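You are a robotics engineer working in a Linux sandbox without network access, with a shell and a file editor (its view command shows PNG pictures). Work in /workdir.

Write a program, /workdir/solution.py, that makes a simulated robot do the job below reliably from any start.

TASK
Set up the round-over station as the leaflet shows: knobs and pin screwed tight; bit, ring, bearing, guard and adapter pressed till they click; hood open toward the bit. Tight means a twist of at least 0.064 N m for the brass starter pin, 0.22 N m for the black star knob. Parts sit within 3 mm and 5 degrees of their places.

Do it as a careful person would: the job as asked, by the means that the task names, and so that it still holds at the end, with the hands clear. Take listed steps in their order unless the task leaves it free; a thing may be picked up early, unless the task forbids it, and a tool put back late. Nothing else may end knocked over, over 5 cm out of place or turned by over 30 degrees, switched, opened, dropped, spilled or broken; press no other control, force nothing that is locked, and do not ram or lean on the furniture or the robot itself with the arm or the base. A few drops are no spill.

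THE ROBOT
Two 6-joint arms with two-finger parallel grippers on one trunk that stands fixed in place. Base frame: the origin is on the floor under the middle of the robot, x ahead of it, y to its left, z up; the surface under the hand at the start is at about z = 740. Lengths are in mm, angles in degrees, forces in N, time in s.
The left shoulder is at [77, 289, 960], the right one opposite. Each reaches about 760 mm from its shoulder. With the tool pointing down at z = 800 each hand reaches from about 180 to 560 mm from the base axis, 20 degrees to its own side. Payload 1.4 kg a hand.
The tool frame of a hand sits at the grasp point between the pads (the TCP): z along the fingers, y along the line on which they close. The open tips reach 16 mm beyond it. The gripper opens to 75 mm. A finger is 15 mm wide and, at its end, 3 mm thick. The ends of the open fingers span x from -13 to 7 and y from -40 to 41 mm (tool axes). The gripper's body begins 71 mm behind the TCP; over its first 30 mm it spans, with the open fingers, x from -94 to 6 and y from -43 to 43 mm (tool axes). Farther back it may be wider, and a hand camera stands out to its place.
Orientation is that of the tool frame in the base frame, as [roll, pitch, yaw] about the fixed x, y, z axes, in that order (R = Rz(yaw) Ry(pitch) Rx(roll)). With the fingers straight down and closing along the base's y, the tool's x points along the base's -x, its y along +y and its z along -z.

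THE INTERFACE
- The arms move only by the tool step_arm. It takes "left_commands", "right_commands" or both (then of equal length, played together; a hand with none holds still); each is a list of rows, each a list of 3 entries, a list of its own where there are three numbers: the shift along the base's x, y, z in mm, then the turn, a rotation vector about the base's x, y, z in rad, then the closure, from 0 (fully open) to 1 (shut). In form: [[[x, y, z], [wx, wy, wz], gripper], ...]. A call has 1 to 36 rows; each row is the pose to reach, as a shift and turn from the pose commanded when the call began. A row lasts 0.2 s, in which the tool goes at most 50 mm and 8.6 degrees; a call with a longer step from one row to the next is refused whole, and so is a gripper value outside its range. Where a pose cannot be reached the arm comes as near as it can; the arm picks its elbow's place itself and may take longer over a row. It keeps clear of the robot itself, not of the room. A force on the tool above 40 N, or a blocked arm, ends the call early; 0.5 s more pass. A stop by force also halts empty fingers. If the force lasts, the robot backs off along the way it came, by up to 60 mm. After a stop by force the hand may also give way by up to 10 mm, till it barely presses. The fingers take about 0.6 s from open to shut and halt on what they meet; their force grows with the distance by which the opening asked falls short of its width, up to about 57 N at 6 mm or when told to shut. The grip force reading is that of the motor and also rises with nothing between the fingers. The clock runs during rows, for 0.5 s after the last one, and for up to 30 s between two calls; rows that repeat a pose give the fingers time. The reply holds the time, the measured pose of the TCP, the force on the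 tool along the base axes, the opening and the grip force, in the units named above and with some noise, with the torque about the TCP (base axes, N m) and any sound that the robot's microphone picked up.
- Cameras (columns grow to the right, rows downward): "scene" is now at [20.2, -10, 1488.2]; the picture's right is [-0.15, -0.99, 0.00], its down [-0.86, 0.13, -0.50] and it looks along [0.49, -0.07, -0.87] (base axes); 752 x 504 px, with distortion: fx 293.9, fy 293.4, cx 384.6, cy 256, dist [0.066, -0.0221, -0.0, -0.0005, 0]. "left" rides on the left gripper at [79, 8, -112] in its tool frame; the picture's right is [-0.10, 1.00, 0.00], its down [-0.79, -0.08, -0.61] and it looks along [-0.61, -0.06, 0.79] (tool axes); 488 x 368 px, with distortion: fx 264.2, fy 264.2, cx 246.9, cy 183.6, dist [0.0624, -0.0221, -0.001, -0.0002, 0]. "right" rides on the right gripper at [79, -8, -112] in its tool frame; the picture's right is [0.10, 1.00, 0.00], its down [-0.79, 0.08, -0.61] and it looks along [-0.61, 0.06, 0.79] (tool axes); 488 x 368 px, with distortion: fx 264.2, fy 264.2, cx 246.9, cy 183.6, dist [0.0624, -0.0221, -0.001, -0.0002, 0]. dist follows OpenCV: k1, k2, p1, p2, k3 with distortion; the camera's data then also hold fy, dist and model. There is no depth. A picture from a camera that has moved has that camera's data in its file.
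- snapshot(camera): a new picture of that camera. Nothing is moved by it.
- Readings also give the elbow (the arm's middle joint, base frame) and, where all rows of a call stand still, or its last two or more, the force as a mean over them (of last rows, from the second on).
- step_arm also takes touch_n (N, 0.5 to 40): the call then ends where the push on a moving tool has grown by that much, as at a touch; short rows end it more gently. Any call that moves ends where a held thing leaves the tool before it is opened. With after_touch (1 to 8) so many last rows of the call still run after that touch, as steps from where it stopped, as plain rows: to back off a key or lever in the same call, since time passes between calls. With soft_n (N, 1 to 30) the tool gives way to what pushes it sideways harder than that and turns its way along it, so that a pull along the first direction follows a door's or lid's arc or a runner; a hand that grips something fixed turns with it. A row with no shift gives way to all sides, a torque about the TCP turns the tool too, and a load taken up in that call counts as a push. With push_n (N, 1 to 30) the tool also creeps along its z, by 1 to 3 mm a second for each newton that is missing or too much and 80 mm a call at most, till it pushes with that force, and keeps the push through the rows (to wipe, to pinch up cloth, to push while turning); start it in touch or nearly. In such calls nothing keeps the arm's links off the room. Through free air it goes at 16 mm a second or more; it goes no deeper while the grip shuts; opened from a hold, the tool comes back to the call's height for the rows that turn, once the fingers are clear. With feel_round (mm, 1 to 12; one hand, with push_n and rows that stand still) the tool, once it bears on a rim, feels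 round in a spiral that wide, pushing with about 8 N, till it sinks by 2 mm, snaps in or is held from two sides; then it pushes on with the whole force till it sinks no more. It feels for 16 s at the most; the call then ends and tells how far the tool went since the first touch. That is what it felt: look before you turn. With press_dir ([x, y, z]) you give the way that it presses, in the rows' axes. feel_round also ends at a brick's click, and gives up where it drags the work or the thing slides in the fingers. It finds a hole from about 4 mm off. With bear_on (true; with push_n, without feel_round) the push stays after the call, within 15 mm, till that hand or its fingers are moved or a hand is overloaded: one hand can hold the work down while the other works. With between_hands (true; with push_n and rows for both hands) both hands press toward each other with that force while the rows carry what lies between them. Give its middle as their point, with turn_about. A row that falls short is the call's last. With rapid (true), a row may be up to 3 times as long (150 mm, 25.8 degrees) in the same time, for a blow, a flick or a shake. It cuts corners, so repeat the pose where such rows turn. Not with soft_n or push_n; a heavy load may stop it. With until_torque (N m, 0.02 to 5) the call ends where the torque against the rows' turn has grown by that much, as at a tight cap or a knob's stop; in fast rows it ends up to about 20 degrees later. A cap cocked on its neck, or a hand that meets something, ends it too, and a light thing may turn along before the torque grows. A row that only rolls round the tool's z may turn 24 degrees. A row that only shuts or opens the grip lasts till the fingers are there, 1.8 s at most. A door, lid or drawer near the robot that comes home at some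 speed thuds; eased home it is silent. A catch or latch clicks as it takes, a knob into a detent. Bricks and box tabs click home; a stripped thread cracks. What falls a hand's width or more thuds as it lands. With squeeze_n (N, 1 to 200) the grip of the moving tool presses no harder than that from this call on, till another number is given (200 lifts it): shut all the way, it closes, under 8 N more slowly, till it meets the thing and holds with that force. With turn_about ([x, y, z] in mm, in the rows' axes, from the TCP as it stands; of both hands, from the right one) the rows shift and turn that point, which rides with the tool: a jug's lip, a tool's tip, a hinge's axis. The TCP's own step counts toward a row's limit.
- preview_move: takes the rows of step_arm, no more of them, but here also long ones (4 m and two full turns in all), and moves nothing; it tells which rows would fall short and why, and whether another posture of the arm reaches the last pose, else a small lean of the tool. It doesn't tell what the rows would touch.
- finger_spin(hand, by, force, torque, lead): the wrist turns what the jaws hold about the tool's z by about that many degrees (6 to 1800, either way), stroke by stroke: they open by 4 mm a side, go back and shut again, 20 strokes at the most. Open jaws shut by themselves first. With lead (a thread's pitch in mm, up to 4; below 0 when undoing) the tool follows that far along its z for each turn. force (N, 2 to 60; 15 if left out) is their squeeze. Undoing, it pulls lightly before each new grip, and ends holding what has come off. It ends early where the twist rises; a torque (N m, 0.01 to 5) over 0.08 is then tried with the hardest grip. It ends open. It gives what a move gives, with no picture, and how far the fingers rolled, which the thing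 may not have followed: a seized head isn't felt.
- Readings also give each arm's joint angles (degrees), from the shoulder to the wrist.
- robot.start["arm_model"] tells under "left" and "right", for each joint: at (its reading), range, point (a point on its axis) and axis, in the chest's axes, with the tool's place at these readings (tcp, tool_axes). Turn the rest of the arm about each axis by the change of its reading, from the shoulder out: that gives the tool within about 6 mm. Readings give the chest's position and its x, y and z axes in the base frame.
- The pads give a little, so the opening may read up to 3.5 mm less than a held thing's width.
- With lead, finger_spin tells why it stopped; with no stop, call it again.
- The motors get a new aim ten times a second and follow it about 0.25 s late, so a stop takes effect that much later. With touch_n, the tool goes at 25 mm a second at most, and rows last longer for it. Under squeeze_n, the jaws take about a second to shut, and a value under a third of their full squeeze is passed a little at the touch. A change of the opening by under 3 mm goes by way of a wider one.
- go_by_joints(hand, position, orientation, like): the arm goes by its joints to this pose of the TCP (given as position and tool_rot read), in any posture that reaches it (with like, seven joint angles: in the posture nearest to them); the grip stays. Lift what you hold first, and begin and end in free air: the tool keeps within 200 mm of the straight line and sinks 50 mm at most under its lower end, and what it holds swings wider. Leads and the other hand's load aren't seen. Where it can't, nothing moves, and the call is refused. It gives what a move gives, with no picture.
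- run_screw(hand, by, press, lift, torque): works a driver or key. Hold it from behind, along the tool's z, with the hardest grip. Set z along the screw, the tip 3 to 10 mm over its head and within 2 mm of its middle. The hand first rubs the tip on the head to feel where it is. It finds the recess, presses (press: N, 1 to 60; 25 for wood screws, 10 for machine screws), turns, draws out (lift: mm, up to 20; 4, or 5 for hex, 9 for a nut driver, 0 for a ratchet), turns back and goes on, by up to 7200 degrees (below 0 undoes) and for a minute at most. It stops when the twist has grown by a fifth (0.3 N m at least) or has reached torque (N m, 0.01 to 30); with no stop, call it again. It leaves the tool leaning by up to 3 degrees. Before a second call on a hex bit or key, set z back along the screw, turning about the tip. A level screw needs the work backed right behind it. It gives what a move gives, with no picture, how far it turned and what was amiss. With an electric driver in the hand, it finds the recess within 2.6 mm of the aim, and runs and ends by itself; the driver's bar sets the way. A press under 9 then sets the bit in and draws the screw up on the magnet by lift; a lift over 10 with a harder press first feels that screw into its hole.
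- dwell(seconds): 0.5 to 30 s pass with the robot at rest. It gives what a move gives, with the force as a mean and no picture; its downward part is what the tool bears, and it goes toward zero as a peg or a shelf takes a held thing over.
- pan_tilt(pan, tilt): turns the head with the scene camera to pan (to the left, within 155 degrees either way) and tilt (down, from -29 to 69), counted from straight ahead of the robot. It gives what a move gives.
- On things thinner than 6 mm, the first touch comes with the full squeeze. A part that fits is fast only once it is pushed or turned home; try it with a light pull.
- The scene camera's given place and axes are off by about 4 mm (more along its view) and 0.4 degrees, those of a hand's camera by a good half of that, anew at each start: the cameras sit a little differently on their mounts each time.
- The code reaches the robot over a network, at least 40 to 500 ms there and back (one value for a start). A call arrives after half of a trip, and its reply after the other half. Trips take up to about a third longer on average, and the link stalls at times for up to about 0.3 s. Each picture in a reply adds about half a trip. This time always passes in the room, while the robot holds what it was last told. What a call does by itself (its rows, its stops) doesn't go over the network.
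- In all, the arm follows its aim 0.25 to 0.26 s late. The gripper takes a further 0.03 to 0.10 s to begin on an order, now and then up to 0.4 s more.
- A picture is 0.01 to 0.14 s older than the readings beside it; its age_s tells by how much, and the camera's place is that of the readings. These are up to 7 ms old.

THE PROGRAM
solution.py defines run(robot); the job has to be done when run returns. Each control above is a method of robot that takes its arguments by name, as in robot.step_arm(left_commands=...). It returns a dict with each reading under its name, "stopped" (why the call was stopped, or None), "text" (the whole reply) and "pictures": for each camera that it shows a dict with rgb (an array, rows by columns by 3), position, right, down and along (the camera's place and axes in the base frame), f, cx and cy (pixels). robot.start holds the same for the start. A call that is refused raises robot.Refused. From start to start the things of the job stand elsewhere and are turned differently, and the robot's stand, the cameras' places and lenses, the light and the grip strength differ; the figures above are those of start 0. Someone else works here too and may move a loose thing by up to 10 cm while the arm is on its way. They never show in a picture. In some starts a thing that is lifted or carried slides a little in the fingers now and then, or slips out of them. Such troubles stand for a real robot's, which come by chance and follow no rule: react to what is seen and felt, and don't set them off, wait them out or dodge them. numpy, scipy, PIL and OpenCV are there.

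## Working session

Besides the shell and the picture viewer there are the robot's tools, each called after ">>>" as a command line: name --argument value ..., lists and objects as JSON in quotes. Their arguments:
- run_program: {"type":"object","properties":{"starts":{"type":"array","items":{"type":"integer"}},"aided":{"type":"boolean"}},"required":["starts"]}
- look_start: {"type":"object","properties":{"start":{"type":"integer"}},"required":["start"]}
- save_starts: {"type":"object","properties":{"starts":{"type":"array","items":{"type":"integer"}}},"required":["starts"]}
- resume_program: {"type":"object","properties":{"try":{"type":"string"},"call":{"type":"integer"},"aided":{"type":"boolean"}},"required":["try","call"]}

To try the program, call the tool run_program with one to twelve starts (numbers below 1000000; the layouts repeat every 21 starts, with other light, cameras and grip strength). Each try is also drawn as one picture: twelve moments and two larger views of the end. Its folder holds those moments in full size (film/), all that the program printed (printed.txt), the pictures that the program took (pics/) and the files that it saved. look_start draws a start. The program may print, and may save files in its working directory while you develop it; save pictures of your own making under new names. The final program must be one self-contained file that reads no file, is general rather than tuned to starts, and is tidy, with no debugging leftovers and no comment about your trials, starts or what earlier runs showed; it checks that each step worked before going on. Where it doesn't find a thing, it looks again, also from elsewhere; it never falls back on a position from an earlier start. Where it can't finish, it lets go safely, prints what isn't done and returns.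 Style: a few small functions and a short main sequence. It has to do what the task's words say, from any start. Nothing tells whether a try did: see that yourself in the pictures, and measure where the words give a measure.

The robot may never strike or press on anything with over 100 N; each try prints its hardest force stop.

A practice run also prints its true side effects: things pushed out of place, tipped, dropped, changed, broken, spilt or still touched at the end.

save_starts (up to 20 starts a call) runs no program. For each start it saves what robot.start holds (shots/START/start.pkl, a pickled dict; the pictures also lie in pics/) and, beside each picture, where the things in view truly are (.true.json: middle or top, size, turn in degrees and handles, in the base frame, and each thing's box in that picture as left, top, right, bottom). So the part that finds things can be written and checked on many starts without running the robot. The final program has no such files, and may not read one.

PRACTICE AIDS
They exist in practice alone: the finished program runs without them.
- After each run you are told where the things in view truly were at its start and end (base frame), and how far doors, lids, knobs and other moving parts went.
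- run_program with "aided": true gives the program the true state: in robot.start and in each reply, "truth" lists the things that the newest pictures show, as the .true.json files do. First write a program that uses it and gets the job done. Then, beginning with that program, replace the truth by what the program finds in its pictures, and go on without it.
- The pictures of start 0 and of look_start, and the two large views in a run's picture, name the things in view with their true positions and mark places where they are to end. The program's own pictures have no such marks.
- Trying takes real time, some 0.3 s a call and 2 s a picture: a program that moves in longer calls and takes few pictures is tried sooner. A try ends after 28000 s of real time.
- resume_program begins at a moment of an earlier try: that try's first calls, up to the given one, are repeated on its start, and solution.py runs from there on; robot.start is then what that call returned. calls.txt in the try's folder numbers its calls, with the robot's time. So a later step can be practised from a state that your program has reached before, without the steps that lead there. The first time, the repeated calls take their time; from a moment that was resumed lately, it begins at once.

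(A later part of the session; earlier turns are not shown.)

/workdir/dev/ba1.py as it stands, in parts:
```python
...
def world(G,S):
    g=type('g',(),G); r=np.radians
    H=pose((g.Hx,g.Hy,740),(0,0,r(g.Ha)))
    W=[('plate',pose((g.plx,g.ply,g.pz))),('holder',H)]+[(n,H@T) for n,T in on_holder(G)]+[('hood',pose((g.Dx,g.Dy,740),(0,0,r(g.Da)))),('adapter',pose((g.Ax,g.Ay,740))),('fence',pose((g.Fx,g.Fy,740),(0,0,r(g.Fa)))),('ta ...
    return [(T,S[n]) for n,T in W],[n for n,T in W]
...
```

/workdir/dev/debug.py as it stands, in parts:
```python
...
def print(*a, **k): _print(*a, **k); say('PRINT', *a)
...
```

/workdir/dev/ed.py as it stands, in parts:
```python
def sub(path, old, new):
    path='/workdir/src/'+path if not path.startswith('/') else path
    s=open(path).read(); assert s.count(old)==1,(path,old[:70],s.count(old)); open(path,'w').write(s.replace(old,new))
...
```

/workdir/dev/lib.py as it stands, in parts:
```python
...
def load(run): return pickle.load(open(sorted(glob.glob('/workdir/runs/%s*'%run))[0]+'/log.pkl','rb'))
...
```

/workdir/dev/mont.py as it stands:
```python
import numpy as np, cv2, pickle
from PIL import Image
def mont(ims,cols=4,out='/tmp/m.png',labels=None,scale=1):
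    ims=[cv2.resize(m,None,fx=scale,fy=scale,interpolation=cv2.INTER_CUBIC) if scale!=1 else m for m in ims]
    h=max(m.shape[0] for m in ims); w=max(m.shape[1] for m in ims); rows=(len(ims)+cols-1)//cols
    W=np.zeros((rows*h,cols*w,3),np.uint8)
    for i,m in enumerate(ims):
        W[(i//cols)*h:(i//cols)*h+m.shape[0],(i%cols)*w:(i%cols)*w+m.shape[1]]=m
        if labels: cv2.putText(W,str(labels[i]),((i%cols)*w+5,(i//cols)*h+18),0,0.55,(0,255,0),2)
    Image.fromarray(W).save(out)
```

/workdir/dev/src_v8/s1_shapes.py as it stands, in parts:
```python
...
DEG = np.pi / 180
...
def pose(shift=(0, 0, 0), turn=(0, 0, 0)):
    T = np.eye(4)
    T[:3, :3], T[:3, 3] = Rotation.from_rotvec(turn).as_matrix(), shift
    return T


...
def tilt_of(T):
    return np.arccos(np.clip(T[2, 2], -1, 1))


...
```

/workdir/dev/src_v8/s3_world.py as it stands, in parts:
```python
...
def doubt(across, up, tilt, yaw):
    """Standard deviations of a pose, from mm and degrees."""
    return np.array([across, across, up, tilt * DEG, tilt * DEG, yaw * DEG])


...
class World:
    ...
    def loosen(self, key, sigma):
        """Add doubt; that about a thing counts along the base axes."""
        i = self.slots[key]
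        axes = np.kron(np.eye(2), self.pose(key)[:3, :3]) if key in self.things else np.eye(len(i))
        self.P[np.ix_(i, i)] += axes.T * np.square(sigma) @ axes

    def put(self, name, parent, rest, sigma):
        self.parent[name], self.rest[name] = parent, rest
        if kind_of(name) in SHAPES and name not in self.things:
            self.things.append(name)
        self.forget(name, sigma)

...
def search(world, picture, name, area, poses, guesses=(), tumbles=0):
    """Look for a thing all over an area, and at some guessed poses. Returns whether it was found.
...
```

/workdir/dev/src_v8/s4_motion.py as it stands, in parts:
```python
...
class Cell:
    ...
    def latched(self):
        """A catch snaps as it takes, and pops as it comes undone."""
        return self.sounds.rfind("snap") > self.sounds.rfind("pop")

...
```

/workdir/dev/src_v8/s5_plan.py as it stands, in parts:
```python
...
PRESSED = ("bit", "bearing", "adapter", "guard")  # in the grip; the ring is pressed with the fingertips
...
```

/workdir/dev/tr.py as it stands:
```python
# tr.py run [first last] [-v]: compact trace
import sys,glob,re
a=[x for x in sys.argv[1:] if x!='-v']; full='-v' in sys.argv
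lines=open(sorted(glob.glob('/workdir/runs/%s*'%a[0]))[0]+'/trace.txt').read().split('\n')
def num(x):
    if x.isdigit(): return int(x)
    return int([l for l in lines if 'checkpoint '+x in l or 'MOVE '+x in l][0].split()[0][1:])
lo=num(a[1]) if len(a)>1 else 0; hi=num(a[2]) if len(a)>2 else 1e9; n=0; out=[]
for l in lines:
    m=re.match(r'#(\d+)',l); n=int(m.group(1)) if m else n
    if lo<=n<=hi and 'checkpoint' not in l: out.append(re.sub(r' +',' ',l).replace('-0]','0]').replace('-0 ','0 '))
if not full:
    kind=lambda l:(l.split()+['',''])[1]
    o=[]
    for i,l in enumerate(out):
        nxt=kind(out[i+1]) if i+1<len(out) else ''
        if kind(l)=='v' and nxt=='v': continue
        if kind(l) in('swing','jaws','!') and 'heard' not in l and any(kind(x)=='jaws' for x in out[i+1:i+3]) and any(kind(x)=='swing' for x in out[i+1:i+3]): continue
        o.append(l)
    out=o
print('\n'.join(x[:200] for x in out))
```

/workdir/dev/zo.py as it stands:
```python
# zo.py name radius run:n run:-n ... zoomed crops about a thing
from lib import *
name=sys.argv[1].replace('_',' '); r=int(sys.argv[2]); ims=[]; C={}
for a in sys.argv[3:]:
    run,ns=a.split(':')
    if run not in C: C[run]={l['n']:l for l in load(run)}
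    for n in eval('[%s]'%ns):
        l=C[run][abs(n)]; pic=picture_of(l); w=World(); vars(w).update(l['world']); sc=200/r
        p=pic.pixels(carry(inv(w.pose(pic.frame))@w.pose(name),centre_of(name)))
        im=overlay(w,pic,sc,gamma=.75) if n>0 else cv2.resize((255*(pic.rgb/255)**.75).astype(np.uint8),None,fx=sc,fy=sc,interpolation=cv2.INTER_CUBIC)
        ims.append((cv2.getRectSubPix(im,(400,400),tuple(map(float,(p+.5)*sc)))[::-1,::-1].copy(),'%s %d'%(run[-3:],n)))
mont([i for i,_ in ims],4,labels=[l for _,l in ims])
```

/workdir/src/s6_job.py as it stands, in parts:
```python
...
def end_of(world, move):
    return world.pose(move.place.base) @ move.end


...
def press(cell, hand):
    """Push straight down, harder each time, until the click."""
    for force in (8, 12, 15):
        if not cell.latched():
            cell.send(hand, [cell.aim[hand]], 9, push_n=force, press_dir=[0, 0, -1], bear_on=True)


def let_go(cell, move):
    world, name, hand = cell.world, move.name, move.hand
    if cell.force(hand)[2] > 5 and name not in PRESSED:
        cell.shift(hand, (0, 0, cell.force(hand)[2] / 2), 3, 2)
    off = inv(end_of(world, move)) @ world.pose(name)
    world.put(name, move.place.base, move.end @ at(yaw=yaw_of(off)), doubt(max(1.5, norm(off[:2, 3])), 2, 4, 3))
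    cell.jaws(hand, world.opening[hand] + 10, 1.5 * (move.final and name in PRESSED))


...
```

```bash
cd /workdir/dev; cat /tmp/c0.log /tmp/c1.log; python3 tr.py 028_start319 30 100 -v | grep -n -A40 "let_go" | tail -48 | cut -c1-130; grep -n -A14 "^def press_ring" ../src/s6_job.py
```

```text
19:#48 let_go
20-#50 jaws 63.9 [-2 1 1]
21-#52 jaws 43.1 [1 -1 -1]
22-#53 look plate 0.76 ring 0.87 (439.9 -24.1 777.0 y-23.3 t0.4) <440 -30 778 y-24 t0> <441 180 767 y3 t0>
23-#54 v [-2.9 1.2 7.1|0.3 0.6 0.5] [1 -1 -1]
24-#55 v [0.2 0.2 9.2|0.1 -0.0 0.1] [0 0 0]
25-#56 v [0.6 -0.6 8.8|0.0 -0.1 -0.0] [0 0 0]
26-#57 v [0.3 -0.2 7.1|-0.0 -0.2 -0.0] [1 -1 0]
27-#58 v [-0.0 -0.3 5.3|-0.1 -0.3 0.0] [0 -1 1]
28-#59 v [0.1 -0.5 4.8|-0.1 -0.3 0.0] [0 0 1]
29-#60 v [0.3 -0.4 4.6|-0.1 -0.3 0.0] [-1 0 1]
30-#60 press
31-#61 ! heard snap
32-#61 push 8 (436.8 -21.3 795.3 y-35.4 t20.4) [-1 1 8] <0.01 -0.01 -0.02>
33-#61 leave
34-#63 look plate 0.78 ring 0.73 (439.7 -23.9 777.1 y-23.4 t0.4) <440 -30 776 y-24 t0> <441 180 767 y3 t0>
35-#63 PRINT Trouble: the ring does not sit fast in its place.
36-#63 withdraw
37-#64 jaws 70.9 [0 0 -1]
38-#65 MOVE ring left (431.4 -17.9 795.5 y-35.4 t45.4) > plate True (433.9 -19.4 792.0 y-35.4 t45.0)
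39-#67 look plate 0.84 ring 0.58 (440.1 -24.9 776.7 y-23.4 t0.6) <440 -30 776 y-24 t0> <441 180 767 y3 t0>
40-#68 v [-0.1 -0.1 50.7|-0.1 -0.3 -0.1] [0 0 0]
41-#69 v [0.5 -0.5 24.3|-0.3 -0.4 -0.2] [0 0 1]
42-#70 v [-0.6 0.0 20.4|0.1 -0.2 -0.0] [-1 0 0]
43-#71 look plate 0.83 ring 0.74 (439.1 -23.9 775.6 y-23.5 t0.4) <440 -30 776 y-24 t0> <441 180 767 y3 t0>
44-#72 v [1.1 -1.5 6.7|0.2 -0.4 0.1] [0 0 1]
45-#73 v [0.9 1.3 1.4|0.3 0.0 0.0] [-2 2 4]
46-#74 v [0.2 0.1 0.8|0.2 0.1 -0.1] [-4 5 9]
47-#75 ! stopped stopped in row 1 (left hand): the force on the tool passed its limit a
48-#75 jaws 0.0 [-5 5 9]
49-#75 PRINT Trouble: the fingers missed the ring.
50-#75 withdraw
51-#76 jaws 71.0 [-1 1 1]
52-#77 locate
53-#81 look plate 0.69 holder 0.65
54-#81 search ring True (440.0 -27.6 777.4 y0.5 t0.1) <440 -30 776 y-24 t0> <441 180 767 y3 t0> 67/0.98/0.56/441,-27,y67,t0 66/0.9
55-#85 look plate 0.88 holder 0.70
56-#85 search ring True (439.7 -28.1 777.4 y0.4 t0.1) <440 -30 776 y-24 t0> <441 180 767 y3 t0> 25/0.98/0.20/439,-28,y0,t0 24/0.98
57-#85 MOVE ring right (433.1 -33.0 796.7 y36.5 t35.0) > plate True (436.1 -31.8 792.8 y36.5 t35.0)
58-#90 look plate 0.87 ring 0.76 (440.3 -28.9 776.3 y1.0 t0.7) <440 -30 776 y-24 t0> <441 180 767 y3 t0>
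59-#91 v [-0.2 -2.2 20.5|-0.5 0.2 -0.6] [-1 0 1]
312:def press_ring(cell, move):
313-    """Push it flush with the fingertips; if it doesn't click, look where it lies and push again."""
314-    world, hand = cell.world, move.hand
315-    goal = lambda: at(*world.pose("ring")[:2, 3] - end_of(world, move)[:2, 3], 4) @ end_of(world, move) @ move.hold
316-    for _ in range(4):
317-        if not cell.latched():
318-            cell.shift(hand, (0, 0, 14), 5, 2)
319-            cell.jaws(hand, 43)
320-            world.loosen("ring", doubt(1.5, 1.5, 2, 0))
321-            cell.look(hand, "ring")
322-            lower(cell, hand, hand, goal, 4, 5)
323-            press(cell, hand)
324-
325-
326-def leave(cell, move):
```

```bash
cd /workdir/dev; cat > a.py <<'E'
from ed import *
sub('s6_job.py','''            world.loosen("ring", doubt(1.5, 1.5, 2, 0))
''','')
sub('s6_job.py','''            press(cell, hand)


def leave''','''            press(cell, hand)
            world.put("ring", "plate", move.end, doubt(2, 2, 4, 3))


def leave''')
sub('s6_job.py','''        off = inv(end_of(world, move)) @ world.pose(name)
        if norm(off[:3, 3]) > 2.5 or tilt_of(off) > 4 * DEG or name in (*PRESSED, "ring") and not cell.latched():
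''','''        off, clicks = inv(end_of(world, move)) @ world.pose(name), name in (*PRESSED, "ring")
        if max(norm(off[:3, 3]) / 2.5, tilt_of(off) / (4 * DEG)) > 1 + clicks or clicks and not cell.latched():
''')
E
python3 a.py; STOP=pin python3 build.py -; ps aux | grep cache.py | head -3; ls -la /tmp/cache*
```

```text
agent    11980  0.0  0.0   4324  2640 ?        S    08:48   0:00 grep cache.py
-rw-r--r-- 1 agent agent 28993596 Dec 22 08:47 /tmp/cache0.pkl
-rw-r--r-- 1 agent agent 29851681 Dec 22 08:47 /tmp/cache1.pkl
```

>>> run_program --starts '[319,330,203]' --aided true

```text
start 319: the program ran to its end; ended at 513 s after 201 calls; force stops 3, the hardest at 47 N; side effects: none; picture: runs/029_start319/film.png
truly, at the start (base frame, mm): aluminium fence middle [522.0, -370.0, 769.0], turned 0.0 degrees; grey dust hood middle [327.0, -206.0, 767.0], turned -77.0 degrees; yellow featherboard middle [626.0, 277.0, 786.0], turned -87.0 degrees; yellow featherboard middle [630.0, 195.0, 786.0], turned -87.0 degrees; yellow round-over bit middle [437.0, 276.0, 769.0], turned -87.0 degrees; red insert ring middle [555.0, 273.0, 769.0], turned -87.0 degrees; guide bearing middle [441.0, 180.0, 767.0], turned -87.0 degrees; brass starter pin middle [439.0, 228.0, 769.0], turned -87.0 degrees; orange bit guard middle [560.0, 193.0, 777.0], turned -87.0 degrees; blue hose adapter middle [527.0, -276.0, 762.0], turned -72.0 degrees; black star knob middle [491.0, 270.0, 786.0], turned -87.0 degrees; black star knob middle [495.0, 190.0, 786.0], turned -87.0 degrees; red slat middle [513.0, 440.0, 760.0], turned 0.0 degrees; brown slat middle [513.0, 407.0, 760.0], turned 0.0 degrees; cream slat middle [513.0, 473.0, 760.0], turned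 0.0 degrees; brown slat middle [513.0, 506.0, 760.0], turned 0.0 degrees
truly, at the end (base frame, mm): aluminium fence middle [522.0, -370.0, 769.0], turned 0.0 degrees; grey dust hood middle [327.0, -206.0, 767.0], turned -77.0 degrees; yellow round-over bit middle [440.0, -30.0, 771.0], turned -113.0 degrees; red insert ring middle [440.0, -30.0, 776.0], turned 176.0 degrees; guide bearing middle [440.0, -30.0, 791.0], turned -126.0 degrees; blue hose adapter middle [527.0, -276.0, 762.0], turned -72.0 degrees; black star knob middle [491.0, 270.0, 786.0], turned -87.0 degrees; leaflet middle [720.0, -92.0, 873.0], turned -91.0 degrees; drilled bit holder middle [535.0, 232.0, 763.0], turned -88.0 degrees; brown slat middle [513.0, 407.0, 760.0], turned 0.0 degrees
Trouble: the left hand stopped on its way: stopped in row 4 (left hand): the force on the tool passed its limit at 47 N (the readings are from after the stop); the commanded pose is now the measured one.
Trouble: the ring has shifted too far in the fingers.
Trouble: the fingers missed the ring.
Trouble: the ring does not come free.
== name: raise SystemError('stop')
                     ^^^^^^^^^^^^^^^^^^^^^^^^^
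SystemError: stop

start 330: the program ran to its end; ended at 462 s after 230 calls; force stops 0; side effects: none; picture: runs/029_start330/film.png
truly, at the start (base frame, mm): aluminium fence middle [526.0, -481.0, 769.0], turned 1.0 degrees; grey dust hood middle [312.0, -231.0, 767.0], turned -93.0 degrees; yellow featherboard middle [596.0, 186.0, 786.0], turned -85.0 degrees; yellow featherboard middle [603.0, 104.0, 786.0], turned -85.0 degrees; yellow round-over bit middle [407.0, 177.0, 769.0], turned -85.0 degrees; red insert ring middle [525.0, 179.0, 769.0], turned -85.0 degrees; guide bearing middle [414.0, 81.0, 767.0], turned -85.0 degrees; brass starter pin middle [411.0, 129.0, 769.0], turned -85.0 degrees; orange bit guard middle [533.0, 99.0, 777.0], turned -85.0 degrees; blue hose adapter middle [562.0, -346.0, 762.0], turned -58.0 degrees; black star knob middle [461.0, 174.0, 786.0], turned -85.0 degrees; black star knob middle [468.0, 94.0, 786.0], turned -85.0 degrees; brown slat middle [513.0, 406.0, 760.0], turned 0.0 degrees; cream slat middle [513.0, 373.0, 760.0], turned 0.0 degrees; red slat middle [513.0, 439.0, 760.0], turned 0.0 degrees; red slat middle [513.0, 340.0, 760.0], turned 0.0 degrees
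truly, at the end (base frame, mm): aluminium fence middle [526.0, -481.0, 769.0], turned 1.0 degrees; grey dust hood middle [312.0, -231.0, 767.0], turned -93.0 degrees; yellow featherboard middle [596.0, 186.0, 786.0], turned -85.0 degrees; yellow featherboard middle [603.0, 104.0, 786.0], turned -85.0 degrees; yellow round-over bit middle [440.0, -130.0, 771.0], turned -114.0 degrees; red insert ring middle [440.0, -130.0, 776.0], turned -127.0 degrees; guide bearing middle [440.0, -130.0, 791.0], turned -92.0 degrees; brass starter pin middle [411.0, 129.0, 769.0], turned -85.0 degrees; orange bit guard middle [533.0, 99.0, 777.0], turned -85.0 degrees; blue hose adapter middle [562.0, -346.0, 762.0], turned -58.0 degrees; black star knob middle [461.0, 174.0, 786.0], turned -85.0 degrees; black star knob middle [468.0, 94.0, 786.0], turned -85.0 degrees; drilled bit holder middle [506.0, 137.0, 763.0], turned -85.0 degrees; leaflet middle [772.0, -108.0, 873.0], turned -93.0 degrees; red slat middle [513.0, 439.0, 760.0], turned 0.0 degrees; cream slat middle [513.0, 472.0, 760.0], turned 0.0 degrees
== name: raise SystemError('stop')
                     ^^^^^^^^^^^^^^^^^^^^^^^^^
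SystemError: stop

start 203: the program ran to its end; ended at 319 s after 149 calls; force stops 0; side effects: none; picture: runs/029_start203/film.png
truly, at the start (base frame, mm): aluminium fence middle [491.0, -344.0, 769.0], turned -2.0 degrees; grey dust hood middle [392.0, -221.0, 767.0], turned -122.0 degrees; yellow featherboard middle [628.0, 291.0, 786.0], turned -90.0 degrees; yellow featherboard middle [628.0, 209.0, 786.0], turned -90.0 degrees; yellow round-over bit middle [438.0, 298.0, 769.0], turned -90.0 degrees; red insert ring middle [556.0, 290.0, 769.0], turned -90.0 degrees; guide bearing middle [438.0, 202.0, 767.0], turned -90.0 degrees; brass starter pin middle [438.0, 250.0, 769.0], turned -90.0 degrees; orange bit guard middle [558.0, 210.0, 777.0], turned -90.0 degrees; blue hose adapter middle [502.0, -243.0, 762.0], turned -80.0 degrees; black star knob middle [492.0, 290.0, 786.0], turned -90.0 degrees; black star knob middle [492.0, 210.0, 786.0], turned -90.0 degrees; red slat middle [513.0, 440.0, 760.0], turned 0.0 degrees; cream slat middle [513.0, 473.0, 760.0], turned 0.0 degrees; brown slat middle [513.0, 407.0, 760.0], turned 0.0 degrees; brown slat middle [513.0, 506.0, 760.0], turned 0.0 degrees
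truly, at the end (base frame, mm): aluminium fence middle [491.0, -344.0, 769.0], turned -2.0 degrees; grey dust hood middle [392.0, -221.0, 767.0], turned -122.0 degrees; yellow featherboard middle [628.0, 291.0, 786.0], turned -90.0 degrees; yellow featherboard middle [628.0, 209.0, 786.0], turned -90.0 degrees; yellow round-over bit middle [440.0, -30.0, 771.0], turned -116.0 degrees; red insert ring middle [440.0, -30.0, 776.0], turned -126.0 degrees; guide bearing middle [440.0, -30.0, 791.0], turned -92.0 degrees; brass starter pin middle [438.0, 250.0, 769.0], turned -90.0 degrees; orange bit guard middle [558.0, 210.0, 777.0], turned -90.0 degrees; black star knob middle [492.0, 290.0, 786.0], turned -90.0 degrees; black star knob middle [492.0, 210.0, 786.0], turned -90.0 degrees; drilled bit holder middle [534.0, 250.0, 763.0], turned -90.0 degrees; leaflet middle [777.0, -33.0, 873.0], turned -88.0 degrees; red slat middle [513.0, 440.0, 760.0], turned 0.0 degrees; cream slat middle [513.0, 473.0, 760.0], turned 0.0 degrees; brown slat middle [513.0, 407.0, 760.0], turned 0.0 degrees
Trouble: the bearing does not sit fast in its place.
Trouble: the bearing does not sit fast in its place.
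== name: raise SystemError('stop')
                     ^^^^^^^^^^^^^^^^^^^^^^^^^
SystemError: stop
```

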